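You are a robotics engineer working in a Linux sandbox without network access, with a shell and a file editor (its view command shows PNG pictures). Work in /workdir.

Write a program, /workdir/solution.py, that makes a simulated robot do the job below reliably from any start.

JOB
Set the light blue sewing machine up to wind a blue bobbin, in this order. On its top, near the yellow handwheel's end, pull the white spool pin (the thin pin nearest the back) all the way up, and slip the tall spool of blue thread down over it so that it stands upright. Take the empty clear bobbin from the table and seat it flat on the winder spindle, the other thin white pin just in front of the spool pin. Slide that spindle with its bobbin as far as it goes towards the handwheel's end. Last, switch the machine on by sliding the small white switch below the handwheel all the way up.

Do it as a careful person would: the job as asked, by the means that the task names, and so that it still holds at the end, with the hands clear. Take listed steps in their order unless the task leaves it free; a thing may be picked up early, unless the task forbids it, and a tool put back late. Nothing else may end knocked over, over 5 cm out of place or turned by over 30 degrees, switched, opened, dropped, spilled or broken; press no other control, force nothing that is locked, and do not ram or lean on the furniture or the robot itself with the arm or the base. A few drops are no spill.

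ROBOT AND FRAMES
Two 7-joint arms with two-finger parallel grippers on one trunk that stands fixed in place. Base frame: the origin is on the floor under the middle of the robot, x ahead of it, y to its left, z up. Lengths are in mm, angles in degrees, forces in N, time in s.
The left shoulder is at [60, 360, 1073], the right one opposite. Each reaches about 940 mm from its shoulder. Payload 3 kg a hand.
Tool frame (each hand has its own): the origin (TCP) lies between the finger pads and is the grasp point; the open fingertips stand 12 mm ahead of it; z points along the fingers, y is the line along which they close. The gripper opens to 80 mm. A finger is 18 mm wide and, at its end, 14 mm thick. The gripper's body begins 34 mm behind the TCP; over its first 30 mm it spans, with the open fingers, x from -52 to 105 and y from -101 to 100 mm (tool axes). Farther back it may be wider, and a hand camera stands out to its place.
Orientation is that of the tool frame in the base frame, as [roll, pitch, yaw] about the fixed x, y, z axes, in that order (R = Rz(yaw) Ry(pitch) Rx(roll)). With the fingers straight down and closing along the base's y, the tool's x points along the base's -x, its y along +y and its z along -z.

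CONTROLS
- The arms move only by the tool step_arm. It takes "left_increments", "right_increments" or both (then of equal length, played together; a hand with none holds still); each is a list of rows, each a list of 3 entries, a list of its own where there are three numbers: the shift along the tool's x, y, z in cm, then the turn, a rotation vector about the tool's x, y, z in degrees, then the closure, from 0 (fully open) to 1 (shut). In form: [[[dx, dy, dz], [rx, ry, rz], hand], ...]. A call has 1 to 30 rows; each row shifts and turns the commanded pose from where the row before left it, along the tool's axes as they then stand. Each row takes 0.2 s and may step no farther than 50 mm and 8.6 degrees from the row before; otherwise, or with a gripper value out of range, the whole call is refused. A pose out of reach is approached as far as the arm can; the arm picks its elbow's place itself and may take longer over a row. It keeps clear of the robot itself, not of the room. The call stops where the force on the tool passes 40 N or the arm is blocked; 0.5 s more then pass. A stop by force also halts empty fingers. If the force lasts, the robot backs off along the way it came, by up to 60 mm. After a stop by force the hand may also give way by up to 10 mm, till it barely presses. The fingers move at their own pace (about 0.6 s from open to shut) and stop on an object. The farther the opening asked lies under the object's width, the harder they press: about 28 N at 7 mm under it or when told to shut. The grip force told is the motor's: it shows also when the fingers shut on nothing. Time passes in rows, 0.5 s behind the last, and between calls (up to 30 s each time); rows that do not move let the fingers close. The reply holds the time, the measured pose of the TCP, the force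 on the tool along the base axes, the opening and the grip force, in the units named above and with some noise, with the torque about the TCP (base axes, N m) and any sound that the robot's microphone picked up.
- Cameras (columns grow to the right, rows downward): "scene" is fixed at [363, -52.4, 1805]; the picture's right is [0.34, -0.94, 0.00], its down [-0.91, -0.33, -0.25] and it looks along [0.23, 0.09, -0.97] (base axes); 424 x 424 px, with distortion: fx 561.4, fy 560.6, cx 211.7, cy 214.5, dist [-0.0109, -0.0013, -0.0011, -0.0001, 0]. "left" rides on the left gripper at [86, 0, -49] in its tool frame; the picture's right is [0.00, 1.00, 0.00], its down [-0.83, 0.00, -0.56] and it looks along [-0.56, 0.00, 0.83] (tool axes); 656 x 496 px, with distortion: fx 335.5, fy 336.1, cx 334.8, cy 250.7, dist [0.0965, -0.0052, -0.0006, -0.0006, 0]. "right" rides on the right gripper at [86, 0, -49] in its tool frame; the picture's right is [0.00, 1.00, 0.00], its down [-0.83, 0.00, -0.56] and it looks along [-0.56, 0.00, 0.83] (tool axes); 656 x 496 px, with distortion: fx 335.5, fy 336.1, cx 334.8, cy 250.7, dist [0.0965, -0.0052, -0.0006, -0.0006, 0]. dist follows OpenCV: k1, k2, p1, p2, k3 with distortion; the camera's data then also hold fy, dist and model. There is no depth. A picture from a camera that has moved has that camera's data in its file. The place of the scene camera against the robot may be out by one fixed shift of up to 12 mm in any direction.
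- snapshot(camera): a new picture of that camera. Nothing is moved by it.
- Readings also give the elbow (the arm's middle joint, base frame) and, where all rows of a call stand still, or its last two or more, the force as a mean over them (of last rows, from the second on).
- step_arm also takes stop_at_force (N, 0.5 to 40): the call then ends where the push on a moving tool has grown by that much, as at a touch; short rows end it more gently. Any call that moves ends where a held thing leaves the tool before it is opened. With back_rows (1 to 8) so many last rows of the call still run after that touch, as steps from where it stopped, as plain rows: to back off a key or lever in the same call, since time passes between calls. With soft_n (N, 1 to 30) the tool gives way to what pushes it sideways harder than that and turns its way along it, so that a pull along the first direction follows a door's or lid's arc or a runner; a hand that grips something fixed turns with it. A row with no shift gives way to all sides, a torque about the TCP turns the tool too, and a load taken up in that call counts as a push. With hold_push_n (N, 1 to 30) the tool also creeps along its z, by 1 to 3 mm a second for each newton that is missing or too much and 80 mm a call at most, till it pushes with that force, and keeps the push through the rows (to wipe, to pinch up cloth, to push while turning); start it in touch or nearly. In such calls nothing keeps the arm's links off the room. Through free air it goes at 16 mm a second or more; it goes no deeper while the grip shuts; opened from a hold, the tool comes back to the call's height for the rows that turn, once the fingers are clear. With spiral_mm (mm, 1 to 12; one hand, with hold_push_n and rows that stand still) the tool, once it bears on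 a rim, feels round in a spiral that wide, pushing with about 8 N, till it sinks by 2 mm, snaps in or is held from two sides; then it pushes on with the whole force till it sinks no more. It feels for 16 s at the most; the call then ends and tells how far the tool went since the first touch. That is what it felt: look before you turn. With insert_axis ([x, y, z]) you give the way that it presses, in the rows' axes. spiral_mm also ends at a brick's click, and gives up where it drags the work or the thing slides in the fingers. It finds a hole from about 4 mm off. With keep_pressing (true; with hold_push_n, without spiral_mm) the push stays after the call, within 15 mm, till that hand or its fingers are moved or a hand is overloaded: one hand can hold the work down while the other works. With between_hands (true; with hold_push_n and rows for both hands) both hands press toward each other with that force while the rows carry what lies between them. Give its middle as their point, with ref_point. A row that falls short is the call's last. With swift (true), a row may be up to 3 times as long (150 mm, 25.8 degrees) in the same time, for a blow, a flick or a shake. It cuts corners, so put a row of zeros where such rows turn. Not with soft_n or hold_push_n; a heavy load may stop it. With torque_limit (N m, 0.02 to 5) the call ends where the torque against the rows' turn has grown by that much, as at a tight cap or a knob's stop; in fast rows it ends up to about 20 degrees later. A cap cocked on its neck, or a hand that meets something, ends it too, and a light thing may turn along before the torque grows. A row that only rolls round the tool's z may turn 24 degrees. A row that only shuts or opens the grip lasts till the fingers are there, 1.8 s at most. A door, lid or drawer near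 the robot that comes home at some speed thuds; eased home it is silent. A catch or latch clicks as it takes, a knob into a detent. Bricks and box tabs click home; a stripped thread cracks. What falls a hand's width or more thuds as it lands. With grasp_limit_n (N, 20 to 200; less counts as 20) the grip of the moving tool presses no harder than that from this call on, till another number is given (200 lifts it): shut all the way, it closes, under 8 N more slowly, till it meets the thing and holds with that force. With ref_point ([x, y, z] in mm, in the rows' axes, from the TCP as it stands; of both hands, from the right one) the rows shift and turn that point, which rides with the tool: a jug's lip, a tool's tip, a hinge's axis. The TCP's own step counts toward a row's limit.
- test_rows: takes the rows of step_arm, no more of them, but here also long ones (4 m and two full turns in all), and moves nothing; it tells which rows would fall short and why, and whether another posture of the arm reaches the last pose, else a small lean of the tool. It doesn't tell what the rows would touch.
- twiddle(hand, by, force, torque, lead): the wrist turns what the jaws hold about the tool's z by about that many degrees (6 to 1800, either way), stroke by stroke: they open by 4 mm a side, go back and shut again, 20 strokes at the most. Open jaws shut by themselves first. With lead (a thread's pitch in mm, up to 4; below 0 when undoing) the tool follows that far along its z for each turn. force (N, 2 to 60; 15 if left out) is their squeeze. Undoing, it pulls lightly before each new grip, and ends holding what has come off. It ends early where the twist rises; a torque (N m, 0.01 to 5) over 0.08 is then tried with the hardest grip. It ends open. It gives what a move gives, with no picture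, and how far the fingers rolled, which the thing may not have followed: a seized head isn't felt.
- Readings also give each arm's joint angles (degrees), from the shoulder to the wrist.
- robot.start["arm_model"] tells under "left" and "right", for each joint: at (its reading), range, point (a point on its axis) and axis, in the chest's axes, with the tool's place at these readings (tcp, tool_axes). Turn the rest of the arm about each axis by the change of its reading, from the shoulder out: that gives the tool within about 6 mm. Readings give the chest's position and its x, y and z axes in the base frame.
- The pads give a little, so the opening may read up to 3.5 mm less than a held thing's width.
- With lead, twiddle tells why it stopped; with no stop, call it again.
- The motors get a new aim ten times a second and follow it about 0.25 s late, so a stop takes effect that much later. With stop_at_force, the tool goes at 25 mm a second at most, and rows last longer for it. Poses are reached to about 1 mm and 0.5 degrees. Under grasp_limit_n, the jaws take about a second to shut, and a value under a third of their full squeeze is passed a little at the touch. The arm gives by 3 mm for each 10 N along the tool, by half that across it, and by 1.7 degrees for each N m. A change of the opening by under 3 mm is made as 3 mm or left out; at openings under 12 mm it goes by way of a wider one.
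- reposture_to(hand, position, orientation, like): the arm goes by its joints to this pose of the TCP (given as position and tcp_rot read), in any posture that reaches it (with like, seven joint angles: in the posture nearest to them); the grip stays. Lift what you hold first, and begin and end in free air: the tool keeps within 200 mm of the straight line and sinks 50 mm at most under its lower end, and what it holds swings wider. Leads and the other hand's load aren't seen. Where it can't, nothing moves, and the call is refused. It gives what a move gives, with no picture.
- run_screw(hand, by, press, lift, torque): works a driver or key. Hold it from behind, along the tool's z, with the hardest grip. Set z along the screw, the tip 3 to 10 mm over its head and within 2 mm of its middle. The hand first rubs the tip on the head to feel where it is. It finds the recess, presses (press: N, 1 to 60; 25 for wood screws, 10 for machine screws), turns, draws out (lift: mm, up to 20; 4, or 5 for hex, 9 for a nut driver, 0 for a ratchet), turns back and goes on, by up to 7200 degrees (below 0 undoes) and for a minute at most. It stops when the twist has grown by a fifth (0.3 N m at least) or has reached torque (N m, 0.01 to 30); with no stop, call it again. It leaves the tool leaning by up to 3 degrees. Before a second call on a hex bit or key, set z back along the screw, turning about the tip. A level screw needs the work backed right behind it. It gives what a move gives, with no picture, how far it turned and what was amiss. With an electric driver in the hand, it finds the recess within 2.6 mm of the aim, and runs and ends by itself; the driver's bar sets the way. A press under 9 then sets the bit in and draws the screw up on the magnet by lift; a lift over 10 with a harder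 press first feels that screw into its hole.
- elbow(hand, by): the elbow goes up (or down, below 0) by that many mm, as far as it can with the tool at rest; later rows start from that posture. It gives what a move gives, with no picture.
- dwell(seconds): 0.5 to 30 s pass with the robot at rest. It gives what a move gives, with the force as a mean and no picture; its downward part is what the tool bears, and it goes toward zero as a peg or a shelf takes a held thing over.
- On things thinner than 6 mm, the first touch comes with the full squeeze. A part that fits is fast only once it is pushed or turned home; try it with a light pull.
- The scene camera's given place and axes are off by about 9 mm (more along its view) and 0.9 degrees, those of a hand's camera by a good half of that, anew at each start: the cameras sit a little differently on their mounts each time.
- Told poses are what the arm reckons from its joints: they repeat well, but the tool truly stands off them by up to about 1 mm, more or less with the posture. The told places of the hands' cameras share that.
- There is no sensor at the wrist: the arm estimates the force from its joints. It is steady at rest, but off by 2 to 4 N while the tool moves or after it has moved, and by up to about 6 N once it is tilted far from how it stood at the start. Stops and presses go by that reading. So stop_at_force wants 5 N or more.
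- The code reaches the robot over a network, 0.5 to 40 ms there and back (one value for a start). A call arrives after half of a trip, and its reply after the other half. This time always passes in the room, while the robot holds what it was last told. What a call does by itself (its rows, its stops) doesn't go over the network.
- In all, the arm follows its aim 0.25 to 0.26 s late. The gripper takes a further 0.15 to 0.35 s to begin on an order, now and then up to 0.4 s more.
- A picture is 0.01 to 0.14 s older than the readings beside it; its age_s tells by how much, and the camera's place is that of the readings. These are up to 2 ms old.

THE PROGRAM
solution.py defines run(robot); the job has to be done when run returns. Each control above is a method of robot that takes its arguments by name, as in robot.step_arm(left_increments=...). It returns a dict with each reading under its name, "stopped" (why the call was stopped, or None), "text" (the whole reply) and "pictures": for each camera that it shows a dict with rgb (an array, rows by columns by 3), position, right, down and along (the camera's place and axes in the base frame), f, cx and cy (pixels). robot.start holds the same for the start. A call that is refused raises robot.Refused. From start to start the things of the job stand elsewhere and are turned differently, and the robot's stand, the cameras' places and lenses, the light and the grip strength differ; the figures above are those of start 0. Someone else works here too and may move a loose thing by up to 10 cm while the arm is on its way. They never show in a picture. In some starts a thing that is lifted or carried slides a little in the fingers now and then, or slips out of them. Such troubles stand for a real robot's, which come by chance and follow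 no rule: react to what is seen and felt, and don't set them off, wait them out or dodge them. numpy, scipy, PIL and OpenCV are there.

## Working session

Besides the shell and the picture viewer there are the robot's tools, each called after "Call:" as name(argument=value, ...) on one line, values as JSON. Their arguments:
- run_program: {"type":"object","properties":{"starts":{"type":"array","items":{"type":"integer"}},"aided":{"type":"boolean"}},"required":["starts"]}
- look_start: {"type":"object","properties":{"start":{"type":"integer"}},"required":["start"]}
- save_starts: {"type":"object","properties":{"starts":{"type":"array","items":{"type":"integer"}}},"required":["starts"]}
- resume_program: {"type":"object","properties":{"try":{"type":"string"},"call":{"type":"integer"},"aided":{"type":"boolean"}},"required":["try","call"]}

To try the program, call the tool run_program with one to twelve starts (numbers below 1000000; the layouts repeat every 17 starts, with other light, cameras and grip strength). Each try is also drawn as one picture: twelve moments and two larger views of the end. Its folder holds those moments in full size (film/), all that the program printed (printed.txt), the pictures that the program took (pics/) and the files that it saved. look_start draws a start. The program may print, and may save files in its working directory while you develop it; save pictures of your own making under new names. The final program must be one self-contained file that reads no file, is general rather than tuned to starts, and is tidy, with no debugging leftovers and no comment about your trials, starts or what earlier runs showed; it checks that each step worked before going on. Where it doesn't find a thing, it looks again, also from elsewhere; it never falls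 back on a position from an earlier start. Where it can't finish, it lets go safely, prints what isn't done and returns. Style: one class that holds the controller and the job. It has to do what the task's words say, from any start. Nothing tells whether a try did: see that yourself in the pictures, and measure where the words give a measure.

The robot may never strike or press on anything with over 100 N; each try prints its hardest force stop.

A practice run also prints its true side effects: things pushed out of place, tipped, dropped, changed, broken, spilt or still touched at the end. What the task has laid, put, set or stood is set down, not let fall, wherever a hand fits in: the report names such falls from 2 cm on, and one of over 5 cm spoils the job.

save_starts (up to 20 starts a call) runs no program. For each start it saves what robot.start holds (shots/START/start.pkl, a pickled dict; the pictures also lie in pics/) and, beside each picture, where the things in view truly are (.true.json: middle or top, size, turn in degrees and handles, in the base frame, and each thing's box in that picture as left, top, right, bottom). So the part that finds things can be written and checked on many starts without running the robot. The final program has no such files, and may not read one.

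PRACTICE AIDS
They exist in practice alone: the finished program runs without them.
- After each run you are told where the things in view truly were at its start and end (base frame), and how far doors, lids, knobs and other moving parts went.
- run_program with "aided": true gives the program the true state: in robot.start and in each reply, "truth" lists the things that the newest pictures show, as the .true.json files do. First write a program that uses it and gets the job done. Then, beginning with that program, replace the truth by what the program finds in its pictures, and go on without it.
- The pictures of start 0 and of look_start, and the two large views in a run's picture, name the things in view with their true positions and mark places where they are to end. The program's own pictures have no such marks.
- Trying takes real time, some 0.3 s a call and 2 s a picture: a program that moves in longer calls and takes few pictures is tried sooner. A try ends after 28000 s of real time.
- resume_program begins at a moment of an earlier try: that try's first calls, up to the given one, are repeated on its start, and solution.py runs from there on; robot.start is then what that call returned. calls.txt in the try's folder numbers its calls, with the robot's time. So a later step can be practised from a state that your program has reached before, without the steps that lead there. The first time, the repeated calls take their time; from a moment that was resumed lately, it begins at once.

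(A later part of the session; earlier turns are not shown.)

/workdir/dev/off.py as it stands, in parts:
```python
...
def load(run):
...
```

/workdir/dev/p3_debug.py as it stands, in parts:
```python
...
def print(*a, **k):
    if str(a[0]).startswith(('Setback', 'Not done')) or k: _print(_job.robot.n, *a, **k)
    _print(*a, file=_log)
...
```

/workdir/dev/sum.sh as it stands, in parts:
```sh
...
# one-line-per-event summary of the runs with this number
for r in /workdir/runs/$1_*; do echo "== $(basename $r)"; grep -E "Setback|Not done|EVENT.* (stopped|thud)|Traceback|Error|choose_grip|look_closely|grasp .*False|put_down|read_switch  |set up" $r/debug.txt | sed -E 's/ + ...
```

```bash
cd /workdir; for r in runs/011_start10 runs/015_start10 runs/011_start12 runs/011_start15 runs/013_start15 runs/015_start15; do echo == $r; grep -hE "Setback|EVENT|slipped|Not done|set up" $r/debug.txt $r/printed.txt 2>/dev/null | cut -c1-150 | sort -u | head; done; grep -nE "EVENT|measure_load|Setback" runs/019_start10/debug.txt | cut -c1-200;  grep -nE "EVENT|measure_load|Setback" runs/019_start12/debug.txt runs/019_start15/debug.txt runs/019_start11/debug.txt | cut -c1-220
```

```text
== runs/011_start10
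 85 step_arm EVENT thud stopped in row 10 (left hand): the held thing left the tool; the commanded pose is now the measured one
145 step_arm EVENT click stopped in row 16 (right hand): the force on the tool changed by as much as was asked; the commanded pose now lies on the row
160 step_arm EVENT click stopped in row 17 (right hand): the force on the tool changed by as much as was asked; the commanded pose now lies on the row
85 Setback: the empty bobbin slipped out
Setback: the empty bobbin slipped out
The machine is set up to wind the bobbin.
== runs/015_start10
135 step_arm EVENT click stopped in row 15 (right hand): the force on the tool changed by as much as was asked; the commanded pose now lies on the row
150 step_arm EVENT click stopped in row 15 (right hand): the force on the tool changed by as much as was asked; the commanded pose now lies on the row
The machine is set up to wind the bobbin.
== runs/011_start12
126 step_arm EVENT click stopped in row 18 (right hand): the force on the tool changed by as much as was asked; the commanded pose now lies on the row
142 step_arm EVENT click stopped in row 15 (right hand): the force on the tool changed by as much as was asked; the commanded pose now lies on the row
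The machine is set up to wind the bobbin.
== runs/011_start15
 46 step_arm EVENT None stopped in row 1 (left hand): the held thing left the tool; the commanded pose is now the measured one
116 Setback: the blue spool wasn't found
139 Setback: the blue spool wasn't found
162 Setback: the blue spool wasn't found
164 Not done: the spool isn't on its pin; the bobbin isn't on the spindle; the spindle isn't slid over; the machine isn't switched on
46 Setback: the blue spool slipped out
70 Setback: the blue spool wasn't found
93 Setback: the blue spool wasn't found
Not done: the spool isn't on its pin; the bobbin isn't on the spindle; the spindle isn't slid over; the machine isn't switched on
Setback: the blue spool slipped out
== runs/013_start15
  ! cross [ 650.91 -166.39 1093.3 ] -34.71 10 the blue spool slipped out
110 Setback: the spool pushed the pin down
140 Setback: the blue spool slipped out
140 step_arm EVENT thud, thud stopped in row 12 (left hand): the held thing left the tool; the commanded pose is now the measured one
319 step_arm EVENT click stopped in row 18 (right hand): the force on the tool changed by as much as was asked; the commanded pose now lies on the row
335 step_arm EVENT click stopped in row 17 (right hand): the force on the tool changed by as much as was asked; the commanded pose now lies on the row
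Setback: the blue spool slipped out
Setback: the spool pushed the pin down
The machine is set up to wind the bobbin.
== runs/015_start15
140 step_arm EVENT click stopped in row 18 (right hand): the force on the tool changed by as much as was asked; the commanded pose now lies on the row
156 step_arm EVENT click stopped in row 17 (right hand): the force on the tool changed by as much as was asked; the commanded pose now lies on the row
The machine is set up to wind the bobbin.
32:      fit measure_load pic 62 [ 0.22  0.29 -0.24] 0.69
33: 62   76.4 measure_load view62 -> -0.24 centre [1.2  0.29 6.2 ] top [-0.18  0.   -0.98] 
34: 63 step_arm EVENT thud stopped in row 9 (left hand): the held thing left the tool; the commanded pose is now the measured one
35:Setback: the blue spool slipped out
70:      fit measure_load pic 91 [-0.49  0.48 -0.66] 0.66
71: 91  128.5 measure_load view91 -> -0.66 centre [1.28 0.48 4.69] top [-0.17 -0.   -0.99] 
72: 92 step_arm EVENT thud stopped in row 12 (left hand): the held thing left the tool; the commanded pose is now the measured one
74:Setback: the blue spool slipped out
109:      fit measure_load pic 121 [-0.46  0.25 -0.14] 0.73
110:121  181.6 measure_load view121 -> -0.14 centre [1.93 0.25 6.11] top [-0.18 -0.   -0.98] 
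111:122 step_arm EVENT thud stopped in row 7 (left hand): the held thing left the tool; the commanded pose is now the measured one
113:Setback: the blue spool slipped out
runs/019_start12/debug.txt:38: 69 step_arm EVENT None stopped in row 3 (left hand): the held thing left the tool; the commanded pose is now the measured one
runs/019_start12/debug.txt:40:Setback: the blue spool slipped out
runs/019_start12/debug.txt:75:      fit measure_load pic 98 [-0.5   0.44 -0.16] 0.82
runs/019_start12/debug.txt:76: 98  145.0 measure_load view98 -> -0.16 centre [1.13 0.44 6.13] top [-0.12  0.01 -0.99] 
runs/019_start12/debug.txt:77:EVENT test thud 1.4155028467381037 [ 619.5  -10.  1093.5]
runs/019_start12/debug.txt:78:102 step_arm EVENT thud None
runs/019_start12/debug.txt:80:Setback: the blue spool slipped out
runs/019_start12/debug.txt:236:      fit measure_load pic 241 [-0.97  0.08 -0.27] 0.79
runs/019_start12/debug.txt:237:241  566.5 measure_load view241 -> -0.27 centre [1.78 0.08 5.96] top [-0.04  0.   -1.  ] 
runs/019_start12/debug.txt:239:      fit measure_load pic 245 [-1.29  0.16 -0.32] 0.83
runs/019_start12/debug.txt:240:245  574.4 measure_load view245 -> -0.32 centre [2.1  0.16 5.9 ] top [-0.04  0.   -1.  ] 
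runs/019_start12/debug.txt:244:      fit measure_load pic 248 [-1.41  0.27 -0.24] 0.82
runs/019_start12/debug.txt:245:248  578.6 measure_load view248 -> -0.24 centre [2.22 0.27 5.97] top [-0.04  0.   -1.  ] 
runs/019_start12/debug.txt:275:      fit measure_load pic 279 [ 0.21  0.45 -0.06] 0.74
runs/019_start12/debug.txt:276:279  622.9 measure_load view279 -> -0.06 centre [0.06 0.45 7.96] top [ 0. -0. -1.] 
runs/019_start12/debug.txt:277:EVENT test thud 0.8241289163416943 [ 756.5  199.8 1008.5]
runs/019_start12/debug.txt:278:282 step_arm EVENT thud None
runs/019_start12/debug.txt:280:Setback: the empty bobbin slipped out
runs/019_start12/debug.txt:313:      fit measure_load pic 313 [ 0.61 -0.14  0.1 ] 0.72
runs/019_start12/debug.txt:314:313  676.2 measure_load view313 -> 0.10 centre [-0.89 -0.14  8.15] top [ 0.  0. -1.] 
runs/019_start12/debug.txt:316:      fit measure_load pic 317 [ 0.25  0.13 -0.3 ] 0.76
runs/019_start12/debug.txt:317:317  682.8 measure_load view317 -> -0.30 centre [-0.53  0.13  7.76] top [ 0.  0. -1.] 
runs/019_start12/debug.txt:321:      fit measure_load pic 320 [ 0.11  0.21 -0.28] 0.74
runs/019_start12/debug.txt:322:320  686.1 measure_load view320 -> -0.28 centre [-0.39  0.21  7.78] top [ 0.  0. -1.] 
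runs/019_start15/debug.txt:32:      fit measure_load pic 62 [-0.42  0.32  0.24] 0.69
runs/019_start15/debug.txt:33: 62   81.0 measure_load view62 -> 0.24 centre [1.27 0.32 6.37] top [-0.18  0.01 -0.98] 
runs/019_start15/debug.txt:34:EVENT test thud 0.6112474905773146 [656.3 116.9 983.2]
runs/019_start15/debug.txt:35: 65 step_arm EVENT thud None
runs/019_start15/debug.txt:37:Setback: the blue spool slipped out
runs/019_start15/debug.txt:104:      fit measure_load pic 122 [-0.47  0.02 -0.33] 0.63
runs/019_start15/debug.txt:105:122  203.8 measure_load view122 -> -0.33 centre [1.33 0.02 5.64] top [-0.18 -0.01 -0.98] 
runs/019_start15/debug.txt:106:123 step_arm EVENT None stopped in row 4 (left hand): the held thing left the tool; the commanded pose is now the measured one
runs/019_start15/debug.txt:108:Setback: the blue spool slipped out
runs/019_start15/debug.txt:207:      fit measure_load pic 206 [-0.16  0.11 -0.39] 0.62
runs/019_start15/debug.txt:208:206  383.8 measure_load view206 -> -0.39 centre [0.9  0.11 5.66] top [-0.17 -0.   -0.99] 
runs/019_start15/debug.txt:210:      fit measure_load pic 210 [-0.07 -0.01 -0.18] 0.63
runs/019_start15/debug.txt:211:210  391.0 measure_load view210 -> -0.18 centre [ 0.84 -0.01  5.89] top [-0.17 -0.   -0.99] 
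runs/019_start15/debug.txt:215:      fit measure_load pic 213 [-0.15  0.2  -0.17] 0.65
runs/019_start15/debug.txt:216:213  395.1 measure_load view213 -> -0.17 centre [0.93 0.2  5.88] top [-0.17 -0.   -0.99] 
runs/019_start15/debug.txt:246:      fit measure_load pic 244 [ 0.09 -0.12  0.05] 0.78
runs/019_start15/debug.txt:247:244  440.6 measure_load view244 -> 0.05 centre [ 2.43 -0.12  9.31] top [-0.17 -0.   -0.99] 
runs/019_start15/debug.txt:248:EVENT test thud 0.44088236206141224 [734.5 130.2 909.8]
runs/019_start15/debug.txt:249:247 step_arm EVENT thud None
runs/019_start15/debug.txt:251:Setback: the empty bobbin slipped out
runs/019_start15/debug.txt:284:      fit measure_load pic 278 [ 0.5  -0.69  0.5 ] 0.61
runs/019_start15/debug.txt:285:278  496.7 measure_load view278 -> 0.50 centre [-0.37 -0.69  9.29] top [-0.09 -0.01 -1.  ] 
runs/019_start15/debug.txt:287:      fit measure_load pic 282 [-0.56 -0.13 -0.05] 0.71
runs/019_start15/debug.txt:288:282  504.1 measure_load view282 -> -0.05 centre [ 0.65 -0.13  8.65] top [-0.09 -0.01 -1.  ] 
runs/019_start15/debug.txt:292:      fit measure_load pic 285 [-0.09 -0.51  0.32] 0.70
runs/019_start15/debug.txt:293:285  507.4 measure_load view285 -> 0.32 centre [ 0.21 -0.51  9.06] top [-0.09 -0.01 -1.  ] 
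runs/019_start11/debug.txt:32:      fit measure_load pic 62 [-0.28 -0.47 -0.85] 0.53
runs/019_start11/debug.txt:33: 62   77.5 measure_load view62 -> -0.85 centre [ 1.45 -0.46  5.39] top [-0.21  0.01 -0.98] 
runs/019_start11/debug.txt:34:EVENT test thud 0.7558155206980006 [ 675.8  149.7 1023.4]
runs/019_start11/debug.txt:35: 65 step_arm EVENT thud None
runs/019_start11/debug.txt:37:Setback: the blue spool slipped out
runs/019_start11/debug.txt:112:135 step_arm EVENT None stopped in row 11 (left hand): the arm was blocked (forearm on something outside); the commanded pose is now the measured one
runs/019_start11/debug.txt:114:136 step_arm EVENT None stopped in row 9 (left hand): the arm was blocked; the commanded pose is now the measured one
runs/019_start11/debug.txt:212:      fit measure_load pic 218 [-0.12 -0.03 -0.19] 0.62
runs/019_start11/debug.txt:213:218  464.4 measure_load view218 -> -0.19 centre [ 0.98 -0.03  5.57] top [-0.21  0.   -0.98] 
runs/019_start11/debug.txt:215:      fit measure_load pic 222 [-0.75 -0.32 -0.11] 0.61
runs/019_start11/debug.txt:216:222  472.5 measure_load view222 -> -0.11 centre [ 1.63 -0.32  5.51] top [-0.21  0.   -0.98] 
runs/019_start11/debug.txt:220:      fit measure_load pic 225 [-0.8  -0.06  0.09] 0.64
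runs/019_start11/debug.txt:221:225  476.5 measure_load view225 -> 0.09 centre [ 1.71 -0.06  5.69] top [-0.21  0.   -0.98] 
runs/019_start11/debug.txt:251:      fit measure_load pic 256 [ 0.6   0.22 -0.26] 0.56
runs/019_start11/debug.txt:252:256  520.8 measure_load view256 -> -0.26 centre [0.39 0.21 8.03] top [-0.04 -0.   -1.  ] 
runs/019_start11/debug.txt:253:EVENT test thud 0.675370865933671 [812.6 204.4 971. ]
runs/019_start11/debug.txt:254:259 step_arm EVENT thud None
runs/019_start11/debug.txt:256:Setback: the empty bobbin slipped out
runs/019_start11/debug.txt:295:      fit measure_load pic 299 [-0.19 -0.29 -0.9 ] 0.60
runs/019_start11/debug.txt:296:299  607.7 measure_load view299 -> -0.90 centre [ 1.66 -0.29  8.59] top [-0.21  0.   -0.98] 
runs/019_start11/debug.txt:298:      fit measure_load pic 303 [-0.31  0.15 -0.07] 0.73
runs/019_start11/debug.txt:299:303  615.2 measure_load view303 -> -0.07 centre [1.96 0.15 9.38] top [-0.21  0.   -0.98] 
runs/019_start11/debug.txt:303:      fit measure_load pic 306 [-0.6  -0.07 -0.36] 0.75
runs/019_start11/debug.txt:304:306  618.5 measure_load view306 -> -0.36 centre [ 2.18 -0.07  9.03] top [-0.21  0.   -0.98] 
```

```bash
cd /workdir; grep -vE "^      fit (locate|measure_machine)" runs/019_start11/debug.txt | sed -n 50,100p | cut -c1-240; ls runs/019_start11; ls runs/019_start11/film
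```

```text
 93  171.2 cross [593.67 158.18 842.46] -94.78 0 -> None  
 94  174.2 feel left [593.67 158.18 797.46] 8 4 h-95/t0.0 -> False | at [593.4, 159.1, 796.8] F [-2.4, 0.9, 0.8] gap 37.4  
 95  176.1 feel left [593.67 158.18 770.46] 8 4 h-95/t0.0 -> False | at [594.6, 157.2, 770.7] F [-0.8, 2.6, 1.2] gap 37.4  
 96  178.4 feel left [593.67 158.18 757.46] 6 1.50 h-95/t0.0 -> True | at [593.9, 157.8, 762.3] F [0.3, 0.1, 2.2] gap 37.4 stopped in row 9  
 98  180.2 open_to left 0.00 -> None | at [593.7, 158.1, 763.4] F [0.0, 0.3, 1.0] gap 23.4  
 99  181.3 grasp b(594,158,762 L-95 0.89) Grip(h-95 t0 b0 w26) -> True  
104  194.8 feel left [588.47 302.88 838.78] 10 5 h60/t0.0 -> False | at [588.9, 302.8, 838.8] F [-1.5, 1.4, 0.4] gap 23.4  
104  194.8 cross [588.47 302.88 838.78] 60 0 -> None  
105  198.2 feel left [588.47 302.88 769.78] 8 5 -> False | at [588.1, 302.9, 770.3] F [0.0, 1.0, 0.2] gap 23.4  
106  200.1 feel left [588.47 302.88 757.78] 6 1.50 -> True | at [588.9, 302.9, 764.4] F [-0.9, 0.5, 2.0] gap 23.4 stopped in row 7  
107  201.0 open_to left 33.40 -> None | at [587.9, 302.6, 764.0] F [-0.4, 0.5, 1.7] gap 33.5  
108  202.9 put_down 0 -> None  cpu 1.9
110  207.2 cross [671.15 173.06 939.8 ] 0 0 -> None  
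112  208.2 read_table view112 [718.65 173.06 749.8 ] blue spool -> [] others [b(751,126,772 0.72) b(627,206,772 0.55) e(811,206,756 0.66) w(820,141,756 0.72) w(815,81,756 0.71)] clutter 900 cpu 12.3
113  223.0 cross [541.4 302.9 939.8] 0 0 -> None  
115  224.0 read_table view115 [588.9 302.9 749.8] blue spool -> [b(589,302,763 L58 0.78)] others [b(751,126,772 0.72) b(627,206,772 0.55) e(811,206,756 0.66) w(820,141,756 0.72) w(815,81,756 0.71) b(589,302,763 L58 0.78) e(810,206,756 0.54)
118  244.7 feel left [588.62 302.47 852.88] 10 5 h55/t0.0 -> False | at [588.5, 303.0, 852.9] F [-0.2, -0.8, 2.2] gap 79.9  
118  244.7 cross [588.62 302.47 852.88] 55 0 -> None  
120  245.7 look_closely b(589,302,763 L58 0.78) -> b(589,303,763 L58 0.77)  
120  245.7 choose_grip b(589,303,763 L58 0.77) [grips] 100 -> Grip(h-122 t30 b0 w26)  
124  256.8 feel left [588.8  302.76 845.8 ] 10 5 h-122/t30.0 -> False | at [588.2, 302.9, 845.7] F [-1.1, 0.9, 2.7] gap 38.2  
124  256.8 cross [588.8  302.76 845.8 ] -122.00 30 -> None  
125  259.7 feel left [588.8  302.76 800.8 ] 8 4 h-122/t30.0 -> False | at [589.3, 302.2, 801.0] F [-0.1, 2.3, 1.9] gap 38.2  
126  261.6 feel left [588.8  302.76 773.8 ] 8 4 h-122/t30.0 -> False | at [589.3, 303.3, 774.5] F [0.8, 0.9, 3.3] gap 38.2  
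127  263.7 feel left [588.8  302.76 760.8 ] 6 1.50 h-122/t30.0 -> True | at [588.8, 303.1, 766.5] F [1.3, 0.6, 3.9] gap 38.2 stopped in row 8  
129  265.5 open_to left 0.00 -> None | at [588.8, 302.9, 767.2] F [0.9, 1.0, 0.9] gap 23.8  
130  266.7 grasp b(589,303,763 L58 0.77) Grip(h-122 t30 b0 w26) -> True  
134  275.9 feel left [628.47 142.88 850.62] 10 5 h-40/t45.0 -> False | at [628.6, 143.0, 849.8] F [-0.9, 2.3, 2.0] gap 23.8  
134  275.9 cross [628.47 142.88 850.62] -40 -45 -> None  
135 step_arm EVENT None stopped in row 11 (left hand): the arm was blocked (forearm on something outside); the commanded pose is now the measured one
135  278.6 feel left [628.47 142.88 781.62] 8 5 -> True | at [633.1, 140.9, 814.6] F [-0.9, 2.3, 2.1] gap 23.8 stopped in row 11 
136 step_arm EVENT None stopped in row 9 (left hand): the arm was blocked; the commanded pose is now the measured one
136  280.7 feel left [628.47 142.88 769.62] 6 1.50 -> True | at [634.9, 141.9, 810.1] F [-0.6, 1.4, -1.4] gap 23.8 stopped in row 9  
137  281.8 open_to left 33.80 -> None | at [634.9, 141.9, 810.0] F [-0.7, 1.4, -1.3] gap 33.5  
138  283.7 put_down -45 -> None  
140  287.6 cross [671.15 173.06 939.8 ] 0 0 -> None  
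142  288.6 read_table view142 [718.65 173.06 749.8 ] blue spool -> [b(668,115,763 L140 0.88)] others [b(668,115,763 L140 0.88) b(750,126,772 0.73) b(626,205,772 0.59) e(810,206,756 0.67) w(815,81,756 0.71) w(820,141,756 0.70)] clutter 1082 
145  306.5 feel left [668.03 115.35 852.64] 10 5 h-35/t0.0 -> False | at [668.2, 115.4, 852.6] F [-0.3, 0.8, 1.6] gap 79.9  
145  306.5 cross [668.03 115.35 852.64] -35 0 -> None  
147  307.5 look_closely b(668,115,763 L140 0.88) -> b(668,115,762 L-40 0.84)  
147  307.5 choose_grip b(668,115,762 L-40 0.84) [grips] 200 -> Grip(h50 t15 b0 w44)  
150  315.3 feel left [667.81 114.99 844.3 ] 10 5 h50/t15.0 -> False | at [667.8, 114.6, 843.4] F [-1.2, 0.1, 1.7] gap 55.8  
150  315.3 cross [667.81 114.99 844.3 ] 50.35 15 -> None  
151  318.2 feel left [667.81 114.99 799.3 ] 8 4 h50/t15.0 -> False | at [668.9, 115.2, 799.7] F [-0.6, 0.6, 1.9] gap 55.8  
152  320.1 feel left [667.81 114.99 772.3 ] 8 4 h50/t15.0 -> False | at [667.7, 115.4, 772.3] F [-1.6, 1.3, 1.3] gap 55.8  
153  322.4 feel left [667.81 114.99 759.3 ] 6 1.50 h50/t15.0 -> True | at [668.2, 114.6, 764.2] F [-1.5, 1.5, -0.4] gap 55.8 stopped in row 9  
155  324.8 open_to left 0.00 -> None | at [667.8, 114.7, 765.1] F [-1.5, 1.7, -0.8] gap 43.9  
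156  325.9 grasp b(668,115,762 L-40 0.84) Grip(h50 t15 b0 w44) -> True  
161  339.1 feel left [668.47 102.88 840.56] 10 5 h-120/t15.0 -> False | at [668.4, 102.8, 840.5] F [1.0, -1.0, 1.5] gap 43.9  
161  339.1 cross [668.47 102.88 840.56] -120 15 -> None  
162  342.4 feel left [668.47 102.88 771.56] 8 5 -> False | at [668.4, 103.1, 770.9] F [0.7, 2.1, 2.0] gap 43.9  
calls.txt
debug.txt
film
film.png
pics
printed.txt
solution.py
views.pkl
00_0s.png
01_20s.png
02_42s.png
03_70s.png
04_96s.png
05_161s.png
06_192s.png
07_254s.png
08_320s.png
09_413s.png
10_520s.png
11_638s.png
```

```bash
cd /workdir; grep -vE "^      fit (locate|measure_machine)" runs/019_start16/debug.txt | sed -n 18,100p | cut -c1-200; ls runs/019_start16; cat runs/019_start16/printed.txt | tail -5 | cut -c1-300
```

```text
 48   60.4 read_table view48 [671.22 172.38 749.96] blue spool -> [b(634,149,772 0.82)] others [b(634,149,772 0.82) b(698,124,772 0.72) b(574,189,772 0.60) e(737,212,756 0.55) w(767,139,756 0.67) w(76
 48   60.4 choose_grip b(634,149,772 0.82) [grips] 40 -> Grip(h-20 t2 b0 w26)  
 51   68.2 feel left [633.72 149.08 857.95] 10 5 h-20/t2.0 -> False | at [633.8, 149.1, 857.6] F [0.3, 1.4, 1.1] gap 38.4  
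 51   68.2 cross [633.72 149.08 857.95] -20 2 -> None  
 54   72.3 feel left [634.57 149.55 812.87] 8 4 h-20/t2.0 -> False | at [634.7, 149.7, 813.2] F [0.9, 3.1, 1.0] gap 38.4  
 57   75.3 feel left [634.87 149.72 785.64] 8 4 h-20/t2.0 -> False | at [635.1, 149.5, 786.2] F [2.0, 0.2, 1.1] gap 38.4  
 58   76.9 feel left [634.87 149.72 777.64] 8 2 h-20/t2.0 -> False | at [634.8, 149.9, 776.9] F [-1.0, 0.8, 0.9] gap 38.4  
 59   78.0 open_to left 0.00 -> None | at [634.8, 149.8, 776.9] F [0.9, 1.3, -0.4] gap 23.9  
 60   79.1 grasp b(634,149,772 0.82) Grip(h-20 t2 b0 w26) -> True  
      fit measure_load pic 62 [-0.04  0.34 -0.22] 0.76
 62   80.2 measure_load view62 -> -0.22 centre [0.12 0.34 5.04] top [-0.03  0.   -1.  ] 
EVENT test thud 0.45281017013924113 [634.5 150.7 937. ]
 65 step_arm EVENT thud None
  ! open_to left 0.00 the blue spool slipped out
Setback: the blue spool slipped out
 67   87.9 open_to left 8.00 -> None | at [635.1, 150.8, 987.0] F [0.2, -0.3, -2.3] gap 8.0  
      fit read_travel pic 72 [32.2] 0.83
 72   96.5 read_travel view72  32.00 -> (32.20 0.83)  
 72   96.5 check_pin  -> None on False lift 32.2 
 74  100.6 cross [621.66 172.5  939.55] 0 0 -> None  
 76  101.6 read_table view76 [669.16 172.5  749.55] blue spool -> [b(643,63,772 0.83)] others [b(643,63,772 0.83) b(699,124,772 0.73) b(574,189,772 0.60) e(738,212,755 0.55) w(763,79,755 0.66) w(767,1
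 79  119.9 feel left [642.86  63.2  861.55] 10 5 h-50/t15.0 -> False | at [644.2, 62.5, 861.5] F [-0.4, -1.5, 1.0] gap 79.6  
 79  119.9 cross [642.86  63.2  861.55] -50 15 -> None  
 81  121.0 look_closely b(643,63,772 0.83) -> b(644,64,772 0.77)  
 81  121.0 choose_grip b(644,64,772 0.77) [grips] 40 -> Grip(h-100 t30 b0 w26)  
 84  127.8 feel left [643.73  64.12 857.6 ] 10 5 h-100/t30.0 -> False | at [644.3, 63.8, 857.8] F [-2.9, -0.5, 1.2] gap 37.8  
 84  127.8 cross [643.73  64.12 857.6 ] -100.00 30 -> None  
 87  132.0 feel left [644.26  64.29 812.92] 8 4 h-100/t30.0 -> False | at [643.7, 64.3, 813.3] F [-0.3, 0.1, 1.1] gap 37.8  
 90  135.1 feel left [644.28  64.26 785.98] 8 4 h-100/t30.0 -> False | at [644.9, 64.2, 785.6] F [-0.2, 1.5, 1.9] gap 37.8  
 91  136.4 feel left [644.28  64.26 777.98] 8 2 h-100/t30.0 -> False | at [643.7, 64.4, 778.5] F [-0.6, -1.0, 1.5] gap 37.8  
 92  137.5 open_to left 0.00 -> None | at [643.8, 64.4, 778.6] F [-0.7, -0.9, 1.6] gap 24.5  
 93  138.6 grasp b(644,64,772 0.77) Grip(h-100 t30 b0 w26) -> True  
 97  148.3 feel left [679.16 182.5  844.57] 10 5 h-160/t45.0 -> False | at [679.7, 183.0, 843.7] F [0.2, 3.0, -0.1] gap 24.5  
 97  148.3 cross [679.16 182.5  844.57] -160 -45 -> None  
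 98  151.7 feel left [679.16 182.5  775.57] 8 5 -> False | at [678.2, 182.9, 775.8] F [-0.1, 2.6, 0.1] gap 24.5  
 99  153.9 feel left [679.16 182.5  763.57] 6 1.50 -> True | at [678.9, 182.0, 769.4] F [-1.6, 1.1, -0.7] gap 24.5 stopped in row 8  
100  154.8 open_to left 34.50 -> None | at [678.6, 181.9, 769.3] F [-0.2, 2.6, -0.8] gap 34.6  
101  156.7 put_down -45 -> None  cpu 1.1
104  164.9 cross [621.66 172.5  939.55] 0 0 -> None  
106  165.9 read_table view106 [669.16 172.5  749.55] blue spool -> [b(684,184,762 L18 0.75)] others [b(684,184,762 L18 0.75) b(699,124,772 0.71) b(574,189,772 0.56) e(738,212,755 0.55) w(762,79,755 0.
109  184.4 feel left [683.66 184.4  852.47] 10 5 h25/t0.0 -> False | at [684.3, 185.0, 851.8] F [1.5, 1.0, 0.6] gap 80.0  
109  184.4 cross [683.66 184.4  852.47] 25 0 -> None  
111  185.4 look_closely b(684,184,762 L18 0.75) -> b(685,184,762 L18 0.76)  
111  185.4 choose_grip b(685,184,762 L18 0.76) [grips] 100 -> Grip(h-162 t30 b0 w26)  
115  197.6 feel left [685.03 184.37 845.18] 10 5 h-162/t30.0 -> False | at [684.2, 185.3, 845.4] F [0.1, -1.3, 0.9] gap 37.8  
115  197.6 cross [685.03 184.37 845.18] -161.62 30 -> None  
116  200.5 feel left [685.03 184.37 800.18] 8 4 h-162/t30.0 -> False | at [685.4, 184.8, 800.7] F [1.2, 0.1, 1.5] gap 37.8  
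117  202.4 feel left [685.03 184.37 773.18] 8 4 h-162/t30.0 -> False | at [685.4, 184.4, 773.1] F [1.4, -1.9, 0.7] gap 37.8  
118  204.6 feel left [685.03 184.37 760.18] 6 1.50 h-162/t30.0 -> True | at [685.5, 184.7, 764.7] F [-0.7, 0.9, 2.0] gap 37.8 stopped in row 8  
120  206.5 open_to left 0.00 -> None | at [685.4, 184.6, 765.7] F [0.9, -1.3, -0.2] gap 23.6  
121  207.6 grasp b(685,184,762 L18 0.76) Grip(h-162 t30 b0 w26) -> True  
126  221.9 feel left [639.16 162.5  850.41] 10 5 h60/t45.0 -> False | at [639.0, 161.6, 850.4] F [-1.4, 0.9, 1.6] gap 23.6  
126  221.9 cross [639.16 162.5  850.41] 60 -45 -> None  
127  225.2 feel left [639.16 162.5  781.41] 8 5 -> False | at [638.7, 161.8, 782.6] F [-1.3, -0.2, 2.4] gap 23.6  
128  227.5 feel left [639.16 162.5  769.41] 6 1.50 -> True | at [639.4, 163.1, 774.7] F [0.1, 0.2, 1.5] gap 23.6 stopped in row 9  
129  228.6 open_to left 33.60 -> None | at [639.3, 163.1, 774.6] F [0.0, 0.0, 1.0] gap 33.6  
130  230.5 put_down -45 -> None  
132  235.8 cross [621.66 172.5  939.55] 0 0 -> None  
134  236.8 read_table view134 [669.16 172.5  749.55] blue spool -> [b(640,165,772 0.80)] others [b(640,165,772 0.80) b(699,124,772 0.73) b(574,189,772 0.60) e(738,213,755 0.54) w(767,139,755 0.65) w(7
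137  253.8 feel left [640.05 164.9  861.53] 10 5 h-5/t0.0 -> False | at [639.3, 163.7, 861.0] F [-1.4, 0.0, 1.5] gap 80.0  
137  253.8 cross [640.05 164.9  861.53] -5 0 -> None  
139  254.8 look_closely b(640,165,772 0.80) -> b(641,165,771 0.82)  
139  254.8 choose_grip b(641,165,771 0.82) [grips] 200 -> Grip(h-20 t2 b0 w26)  
142  260.4 feel left [640.74 164.93 857.39] 10 5 h-20/t2.0 -> False | at [640.5, 164.8, 856.7] F [0.8, -0.5, 0.7] gap 37.6  
142  260.4 cross [640.74 164.93 857.39] -20 2 -> None  
145  264.5 feel left [640.74 165.24 812.4 ] 8 4 h-20/t2.0 -> False | at [640.5, 164.2, 812.5] F [-0.3, 1.4, -0.4] gap 37.6  
148  267.6 feel left [641.26 165.26 785.49] 8 4 h-20/t2.0 -> False | at [641.8, 165.7, 785.7] F [1.0, -0.5, 0.7] gap 37.6  
149  269.1 feel left [641.26 165.26 777.49] 8 2 h-20/t2.0 -> False | at [641.3, 164.6, 777.2] F [0.8, 1.3, 0.3] gap 37.6  
150  270.2 open_to left 0.00 -> None | at [641.4, 164.6, 777.1] F [0.2, 0.7, 0.8] gap 24.9  
151  271.3 grasp b(641,165,771 0.82) Grip(h-20 t2 b0 w26) -> True  
      fit measure_load pic 153 [-0.36  0.45 -0.45] 0.71
153  272.4 measure_load view153 -> -0.45 centre [0.86 0.45 5.14] top [-0.03 -0.   -1.  ] 
155  279.5 cross [ 649.48 -118.28 1092.02] -35.00 2 -> None  
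      fit measure_load pic 157 [-0.67  0.28 -0.69] 0.70
157  280.5 measure_load view157 -> -0.69 centre [1.16 0.28 4.89] top [-0.03 -0.   -1.  ] 
158  284.4 feel left [ 649.96 -118.2  1061.72] 8 4 h-35/t1.6 -> False | at [649.2, -119.1, 1061.4] F [-0.2, 1.5, 0.5] gap 24.9  
      foot blue spool [-0.16 -1.08 48.99]
      fit measure_load pic 160 [-0.47  0.32 -0.52] 0.70
160  285.4 measure_load view160 -> -0.52 centre [0.97 0.32 5.06] top [-0.03 -0.   -1.  ] 
161  287.4 feel left [ 649.85 -118.16 1058.94] 6 1.50 h-35/t1.6 -> False | at [650.2, -118.2, 1059.3] F [-0.3, -1.0, 1.0] gap 24.9  
      foot blue spool [ 0.26  0.26 46.36]
162  289.1 feel left [ 649.85 -118.16 1050.94] 6 1.50 h-35/t1.6 -> False | at [650.6, -117.5, 1050.5] F [-0.2, 0.2, 1.3] gap 24.9  
      foot blue spool [ 0.28  0.83 37.56]
calls.txt
debug.txt
film
film.png
pics
printed.txt
solution.py
views.pkl
66 Setback: the blue spool slipped out
196 Setback: the empty bobbin slipped out
```

```bash
cd /workdir; cat > solution.py <<'EOF'
def run(robot):
    s = robot.start
    print({k: v for k, v in s.items() if k.startswith('left')})
    print(s.get('text'))
    robot.snapshot(camera='scene')
EOF
python3 - <<'EOF'
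import pickle, glob
f = sorted(glob.glob('/workdir/shots/*/start.pkl'))[0]
s = pickle.load(open(f,'rb'))
import pprint; pprint.pprint(s['arm_model']['left'], width=200)
EOF
```

```text
{'at': [5.74, -5.83, 5.44, 106.77, 0.63, 78.99, 10.99],
 'axis': [[0.0, 0.0, -1.0], [0.1001, 0.995, 0.0], [0.1011, -0.0102, -0.9948], [0.1934, 0.9811, 0.0096], [-0.9635, 0.1881, 0.1902], [0.1914, 0.9815, -0.0012], [-0.0004, 0.0013, 1.0]],
 'point': [[60.0, 360.0, 0.0], [60.0, 360.0, 0.0], [28.1, 363.2, 314.4], [108.6, 347.3, 322.7], [493.8, 271.2, 330.7], [493.8, 271.2, 330.7], [580.2, 254.2, 223.7]],
 'range': [[-164.0, 164.0], [-99.0, 99.0], [-164.0, 164.0], [6.0, 174.0], [-164.0, 164.0], [-33.0, 179.0], [-209.0, 119.0]],
 'slides': [False, False, False, False, False, False, False],
 'tcp': [580.3, 254.1, 123.7],
 'tool_axes': [[-1.0, 0.0007, -0.0004], [0.0007, 1.0, -0.0013], [0.0004, -0.0013, -1.0]]}
```

Call:
resume_program(try="019_start11", call=135)

```text
start 11: the program ran to its end; ended at 279 s after 1 calls; force stops 0; side effects: spool blue is still touched; machine is still touched; power switch was not taken as far as it goes; picture: runs/020_start11/film.png
truly, at the start (base frame, mm): spool pin middle [700.0, -117.0, 978.0], slid to -0.0 (shut 0.0, open 32.0); thread spool middle [675.0, 148.0, 772.0], turned 102.0 degrees; spool pin seat top [700.0, -117.0, 986.0], turned 180.0 degrees; empty bobbin middle [811.0, 205.0, 756.0], turned -19.0 degrees; winder spindle seat top [680.0, -94.0, 990.0], turned 180.0 degrees; power switch middle [637.0, -59.0, 853.0], slid to -0.0 (shut 0.0, open 10.0); winder spindle middle [680.0, -94.0, 995.0], turned to -0.0 degrees (shut 0.0, open 360.0); handwheel middle [630.0, -87.0, 940.0], turned to -0.0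 degrees (shut 0.0, open 360.0); stitch dial middle [776.0, -31.0, 947.0], turned to 40.0 degrees (shut 0.0, open 280.0); sewing machine middle [777.0, -87.0, 875.0], turned 180.0 degrees; reverse lever middle [694.0, -37.0, 851.0], slid to -0.0 (shut 0.0, open 12.0); tension dial middle [833.0, -46.0, 954.0], turned to 80.0 degrees (shut 0.0, open 160.0)
truly, at the end (base frame, mm): spool pin middle [700.0, -118.0, 1010.0], slid to 32.0 (shut 0.0, open 32.0); thread spool middle [630.0, 143.0, 813.0], turned -152.0 degrees; spool pin seat top [700.0, -118.0, 986.0], turned 180.0 degrees; empty bobbin middle [811.0, 205.0, 756.0], turned -19.0 degrees; winder spindle seat top [680.0, -95.0, 990.0], turned 180.0 degrees; power switch middle [637.0, -60.0, 853.0], slid to -0.0 (shut 0.0, open 10.0); thread spool middle [626.0, 205.0, 772.0], turned -175.0 degrees; pedal tread middle [559.0, 67.0, 772.0], turned to -0.0 degrees (shut 0.0, open 7.0); foot pedal middle [556.0, 63.0, 761.0], turned 147.0 degrees; thread spool middle [750.0, 125.0, 772.0], turned 180.0 degrees; reverse lever middle [695.0, -38.0, 851.0], slid to -0.0 (shut 0.0, open 12.0); wound bobbin middle [820.0, 140.0, 756.0], turned 180.0 degrees; wound bobbin middle [815.0, 80.0, 756.0], turned 180.0 degrees; pedal plug middle [632.0, -65.0, 810.0], turned -90.0 degrees; tailors chalk middle [451.0, 239.0, 754.0], turned -160.0 degrees; denim patch middle [577.0, 347.0, 751.0], its own corners [[649.0, 418.0, 751.0], [532.0, 433.0, 753.0], [507.0, 278.0, 751.0], [624.0, 262.0, 751.0]], 100% lying open
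truly, parts that move: spool pin slides from 0 (shut) to 32 (open) mm: -0 at the start, -0 to 32 on the way, 32 at the end; power switch slides from 0 (shut) to 10 (open) mm: -0 at the start, -0 to -0 on the way, -0 at the end; winder spindle turns from 0 (shut) to 360 (open) degrees: -0 at the start, -0 to -0 on the way, 0 at the end; handwheel turns from 0 (shut) to 360 (open) degrees: -0 at the start, -0 to -0 on the way, -0 at the end; stitch dial turns from 0 (shut) to 280 (open) degrees: 40 at the start, 40 to 40 on the way, 40 at the end; reverse lever slides from 0 (shut) to 12 (open) mm: -0 at the start, -0 to -0 on the way, -0 at the end; tension dial turns from 0 (shut) to 160 (open) degrees: 80 at the start, 80 to 80 on the way, 80 at the end; presser foot lever turns from 0 (shut) to 55 (open) degrees: -0 at the start, -0 to -0 on the way, -0 at the end
{'left_position': [633.1, 140.6, 814.7], 'left_tcp_rot': [179.9, -43.8, 140.1], 'left_contact_force': [-0.9, 2.3, 2.1], 'left_wrist_torque': [-0.11, -0.33, -0.1], 'left_finger_gap': 23.8, 'left_grasp_force': 26.1, 'left_joint angles': [22.9, 60.7, 3.1, 61.1, -13.0, 101.0, -11.9], 'left_elbow': [349.0, 233.0, 1155.9], "left joints allow a turn about the tool's z of": [210.0, -140.0]}
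clock: 278.6
left_position: [633.1, 140.6, 814.7]
left_tcp_rot: [179.9, -43.8, 140.1]
left_contact_force: [-0.9, 2.3, 2.1]
left_wrist_torque: [-0.11, -0.33, -0.1]
left_finger_gap: 23.8
left_grasp_force: 26.1
left_joint angles: [22.9, 60.7, 3.1, 61.1, -13.0, 101.0, -11.9]
left_elbow: [349.0, 233.0, 1155.9]
right_position: [439.4, -358.5, 1193.9]
right_tcp_rot: [-179.6, 0.1, 179.9]
right_contact_force: [-0.7, -0.1, 0.1]
right_wrist_torque: [0.04, 0.08, -0.06]
right_finger_gap: 79.9
right_grasp_force: 0.0
right_joint angles: [2.0, -32.7, -1.2, 132.3, -1.1, 80.3, 1.2]
right_elbow: [-40.9, -365.1, 1382.9]
left joints allow a turn about the tool's z of: [210.0, -140.0]
the left forearm leant on something, up to 46 N
chest position: [-0.0, -0.1, 1073.2]
chest axes: [[1.0, -0.0001, 0.0001], [0.0001, 1.0, -0.0001], [-0.0001, 0.0001, 1.0]]
hardest press of base, trunk or arm so far: 45 N
stops so far: 1
stopped in row 11 (left hand): the arm was blocked (forearm on something outside); the commanded pose is now the measured one
```

View /workdir/runs/020_start11/film.png

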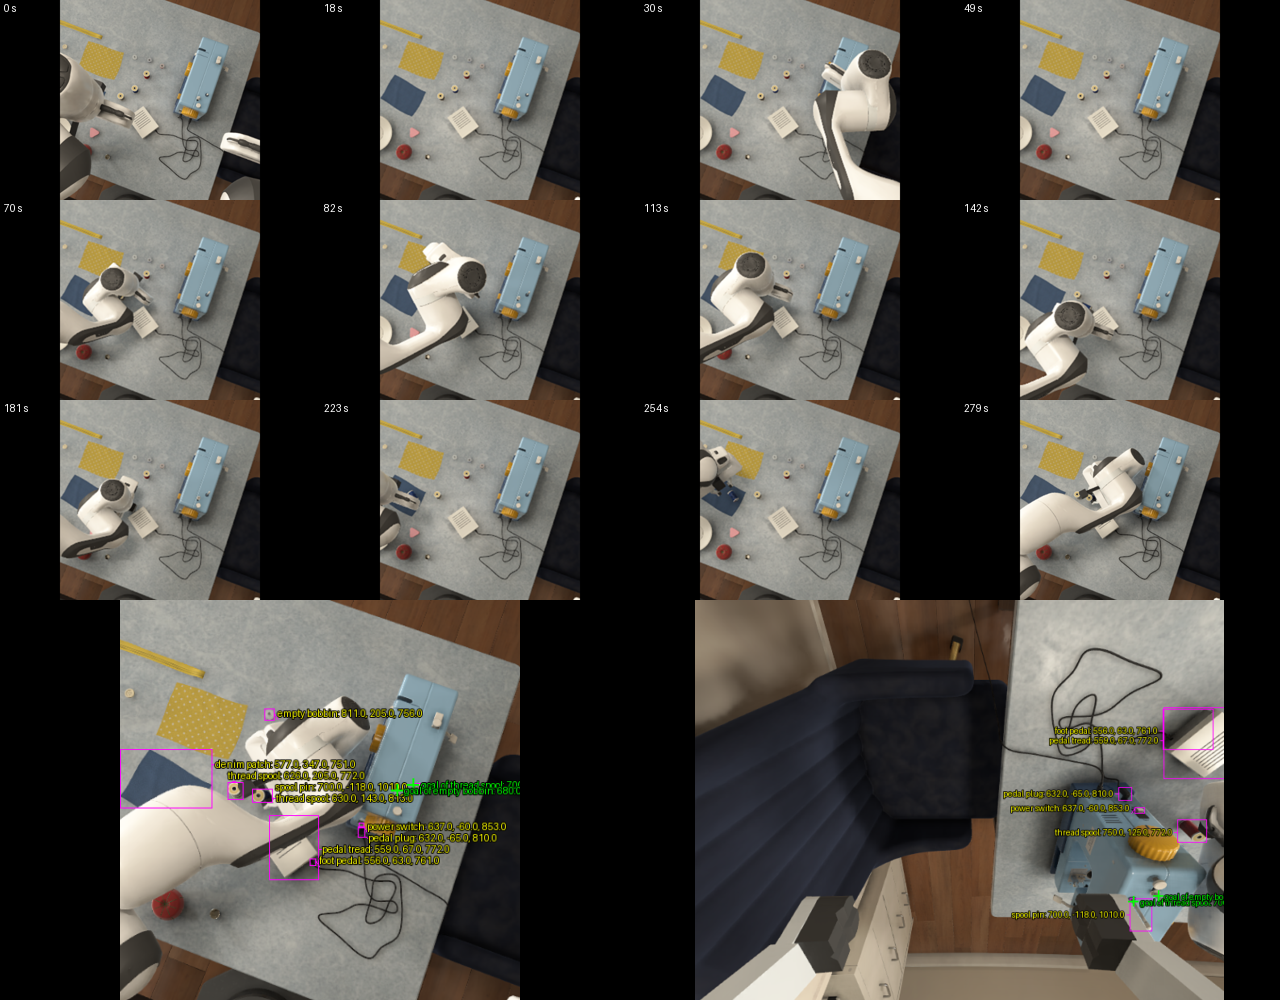

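```bash
cd /workdir; grep -vE "^      fit (locate|measure_machine)" runs/019_start16/debug.txt | sed -n 108,175p | cut -c1-150 | grep -E "cross|EVENT|put_down|Setback|grasp|look_cl"
```

```text
174  306.9 cross [621.37 172.47 939.59] 0 0 -> None  
179  317.3 cross [738.07 212.77 842.56] -60 0 -> None  
189  329.5 grasp e(738,213,755 0.54) Grip(h-60 t0 b0 w20) -> True  
EVENT test thud 1.1841112877296904 [ 719.9  155.5 1055.3]
195 step_arm EVENT thud None
Setback: the empty bobbin slipped out
204  351.6 cross [621.37 172.47 939.59] 0 0 -> None  
207  361.7 cross [655.6  109.2  939.59] 0 0 -> None  
210  370.9 cross [621.47 102.47 939.59] 0 0 -> None  
213  380.8 cross [781.47 102.69 939.59] 0 0 -> None  
216  391.9 cross [621.22 282.47 939.59] 0 0 -> None  
221  405.9 cross [573.57 191.95 845.4 ] -5 0 -> None  
227  417.9 cross [573.57 191.95 845.4 ] -170 0 -> None  
229  418.9 look_closely e(574,192,755 0.66) -> None  
232  426.4 cross [804.25 195.64 849.63] -80 0 -> None  
234  427.4 look_closely e(804,196,760 L93 0.54) -> e(806,197,760 L94 0.80)  
237  433.7 cross [805.78 197.03 845.59] -85.67 30 -> None  
243  444.1 grasp e(806,197,760 L94 0.80) Grip(h-86 t30 b0 w20) -> True  
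247  453.7 cross [738.83 222.43 833.96] -80 -45 -> None  
251  461.2 put_down -45 -> None  cpu 1.2
253  466.2 cross [621.37 172.47 939.59] 0 0 -> None  
258  479.6 cross [733.13 217.27 849.63] 10 0 -> None  
260  480.6 look_closely e(733,217,760 L15 0.62) -> e(739,219,755 0.70)  
263  488.9 cross [739.08 219.09 842.54] -70 0 -> None  
273  501.3 grasp e(739,219,755 0.70) Grip(h-70 t0 b0 w20) -> True  
```

```bash
cd /workdir; for s in 1 8; do echo == $s; grep -E "read_table|EVENT|put_down|grasp|Setback" runs/019_start$s/debug.txt | sed -E 's/read_table view[0-9]+ \[[^]]*\]//; s/clutter.*//' | cut -c1-260; done
```

```text
== 1
 45   53.0  None -> [] others [b(637,40,772 0.88) b(699,24,772 0.63) e(513,-176,756 0.50)] 
 48   58.3  blue spool -> [b(637,41,772 0.85)] others [b(637,41,772 0.85) b(699,25,772 0.74) b(574,90,772 0.61) e(745,101,756 0.55) w(763,-20,756 0.74) w(768,40,756 0.69)] 
 53   67.0 grasp b(637,41,772 0.85) Grip(h-5 t20 b0 w26) -> False  
 57   71.0  blue spool -> [b(700,-25,772 0.88)] others [b(699,25,772 0.74) b(574,90,772 0.61) e(745,101,756 0.55) w(763,-20,756 0.74) w(768,40,756 0.69) b(700,-25,772 0.88) b(699,25,772 0.74) b(574,90,772 0.60) e(745,100,756 0.56) w(764,-20,756 0.75) w(769,40,
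 69   90.0 grasp b(700,-25,772 0.88) Grip(h-50 t20 b0 w26) -> True  
EVENT test thud 0.4014796920133396 [699.8 -27.1 922.9]
 74 step_arm EVENT thud None
Setback: the blue spool slipped out
 85  114.1  blue spool -> [] others [b(699,26,771 0.73) b(574,90,771 0.61) e(744,101,755 0.56) e(762,-19,755 0.52) w(790,63,755 0.66)] 
 89  130.4  blue spool -> [b(733,4,762 L42 0.70) b(550,171,762 L-1 0.53)] others [b(699,26,771 0.73) b(574,90,771 0.61) e(744,101,755 0.56) e(762,-19,755 0.52) w(790,63,755 0.66) b(574,90,771 0.87) b(698,25,771 0.85) b(733,4,762 L42 0.70) b(550,171,762 L-1 0.5
103  167.9 grasp b(735,4,762 L42 0.83) Grip(h-48 t0 b0 w44) -> True  
111  184.8 put_down 0 -> None  cpu 1.9
115  190.1  blue spool -> [b(618,43,762 L30 0.77)] others [b(618,43,762 L30 0.77) b(698,26,771 0.75) b(574,90,771 0.58) e(744,101,755 0.56) w(762,-19,755 0.71) w(790,63,755 0.67)] 
130  230.3 grasp b(619,43,762 L30 0.86) Grip(h-150 t30 b0 w26) -> True  
139  252.6 put_down -45 -> None  
143  258.3  blue spool -> [b(641,68,771 0.80)] others [b(641,68,771 0.80) b(698,26,771 0.76) b(574,90,771 0.62) e(744,101,755 0.55) w(762,-19,755 0.73) w(791,63,755 0.65)] 
160  292.6 grasp b(641,67,771 0.83) Grip(h10 t19 b0 w26) -> True  
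185  328.4  empty bobbin -> [e(744,101,756 0.54) e(816,187,756 0.44) e(740,-28,756 0.41) e(771,254,756 0.41)] others [b(698,26,772 0.76) b(574,90,772 0.58) e(744,101,756 0.54) w(762,-19,756 0.74) w(790,63,756 0.66) w(787,276,756 0.52)] 
198  349.4 grasp e(744,101,756 0.54) Grip(h10 t9 b0 w20) -> True  
EVENT test thud 0.6381179934846497 [745.6 100.5 960.9]
203 step_arm EVENT thud None
Setback: the empty bobbin slipped out
214  372.6  empty bobbin -> [e(763,111,760 L9 0.67) e(816,187,756 0.47) e(595,101,760 L32 0.46) e(593,104,760 L46 0.44) e(597,99,760 L15 0.42) e(762,199,760 L43 0.41)] others [b(698,26,772 0.76) b(574,90,772 0.58) e(763,111,760 L9 0.67) w(762,-19,756 0.72) w(7
232  407.1 grasp e(769,112,756 0.74) Grip(h-65 t9 b0 w20) -> True  
== 8
 45   52.8  None -> [] others [b(636,150,772 0.86) b(700,125,772 0.76)] 
 48   58.0  blue spool -> [b(636,150,772 0.84)] others [b(636,150,772 0.84) b(701,125,772 0.79) b(576,190,772 0.58) e(765,199,756 0.61) w(766,80,756 0.69) w(770,140,756 0.67)] 
 60   76.1 grasp b(636,150,772 0.84) Grip(h-20 t3 b0 w26) -> True  
EVENT test thud 0.8254692107361461 [ 634.1  150.6 1042.7]
 65 step_arm EVENT thud None
Setback: the blue spool slipped out
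 76  101.1  blue spool -> [b(781,73,763 L6 0.78)] others [b(701,125,772 0.79) b(781,73,763 L6 0.78) b(576,190,772 0.56) e(765,199,756 0.63) w(770,140,756 0.71) w(813,116,756 0.70)] 
 90  140.8 grasp b(782,72,763 L6 0.83) Grip(h-84 t0 b0 w44) -> True  
 98  157.5 put_down 0 -> None  cpu 1.6
102  162.6  blue spool -> [b(620,142,763 L31 0.79) b(550,271,763 L-1 0.44)] others [b(701,125,772 0.81) b(620,142,763 L31 0.79) b(576,190,772 0.60) e(765,199,756 0.61) w(770,140,756 0.71) w(813,116,756 0.69)] 
117  203.1 grasp b(619,141,763 L30 0.82) Grip(h-150 t30 b0 w26) -> True  
126  225.1 put_down -45 -> None  
130  230.8  blue spool -> [b(643,166,772 0.82) b(550,271,763 L-1 0.47)] others [b(643,166,772 0.82) b(701,125,772 0.81) b(576,190,772 0.59) b(550,271,763 L-1 0.47) e(765,199,756 0.62) w(770,140,756 0.70) w(813,116,756 0.69)] 
147  265.0 grasp b(643,166,772 0.83) Grip(h-20 t2 b0 w26) -> True  
172  299.8  empty bobbin -> [e(765,199,755 0.63)] others [b(701,125,772 0.80) b(576,190,772 0.57) e(765,199,755 0.63) w(771,140,755 0.71) w(814,116,755 0.71)] 
185  320.2 grasp e(765,199,755 0.63) Grip(h0 t0 b0 w20) -> True  
EVENT test thud 1.2037182817246723 [ 738.4  138.9 1056.5]
191 step_arm EVENT thud None
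Setback: the empty bobbin slipped out
202  343.4  empty bobbin -> [e(859,305,760 L22 0.46) e(859,306,760 L17 0.44) e(858,306,760 L133 0.43) e(598,199,760 L21 0.41)] others [b(701,125,772 0.79) b(576,190,771 0.59) e(536,68,760 L58 0.68) e(536,80,760 L67 0.67) w(814,116,755 0.70) w(771,140,755 0.69)
205  353.1  empty bobbin -> [] others [b(701,125,772 0.79) b(576,190,771 0.59) e(536,68,760 L58 0.68) e(536,80,760 L67 0.67) w(814,116,755 0.70) w(771,140,755 0.69) b(700,125,772 0.69) w(770,140,755 0.74) w(813,116,755 0.73)] 
208  362.3  empty bobbin -> [] others [b(701,125,772 0.79) b(576,190,771 0.59) e(536,68,760 L58 0.68) e(536,80,760 L67 0.67) w(814,116,755 0.70) w(771,140,755 0.69) b(700,125,772 0.69) w(770,140,755 0.74) w(813,116,755 0.73) b(701,125,772 0.84) b(575,190,772 0
211  373.1  empty bobbin -> [e(1030,239,760 L17 0.48) e(1032,237,760 L-6 0.48) e(1032,236,760 L171 0.46) e(1030,238,760 L56 0.46) e(1030,237,760 L64 0.45) e(1033,241,760 L23 0.45) e(1039,242,755 0.42)] others [b(701,125,772 0.79) b(576,190,771 0.59) e(536,68,7
214  383.2  empty bobbin -> [e(781,133,755 0.46) e(579,191,755 0.43) e(760,479,760 L25 0.42)] others [b(701,125,772 0.79) b(576,190,771 0.59) e(536,68,760 L58 0.68) e(536,80,760 L67 0.67) w(814,116,755 0.70) w(771,140,755 0.69) b(700,125,772 0.69) w(770,140,75
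217  393.1  empty bobbin -> [e(677,257,760 L62 0.47) e(511,-77,760 L94 0.46) e(511,-77,760 L92 0.46) e(515,-76,755 0.45) e(477,-25,755 0.41) e(399,-61,755 0.40)] others [b(701,125,772 0.79) b(576,190,771 0.59) e(536,68,760 L58 0.68) e(536,80,760 L67 0.67) w(81
220  404.1  empty bobbin -> [e(851,314,755 0.70)] others [b(701,125,772 0.79) b(576,190,771 0.59) e(536,68,760 L58 0.68) e(536,80,760 L67 0.67) w(814,116,755 0.70) w(771,140,755 0.69) b(700,125,772 0.69) w(770,140,755 0.74) w(813,116,755 0.73) b(701,125,772 0.
238  435.6 grasp e(851,314,755 0.83) Grip(h-5 t5 b0 w20) -> True  
```

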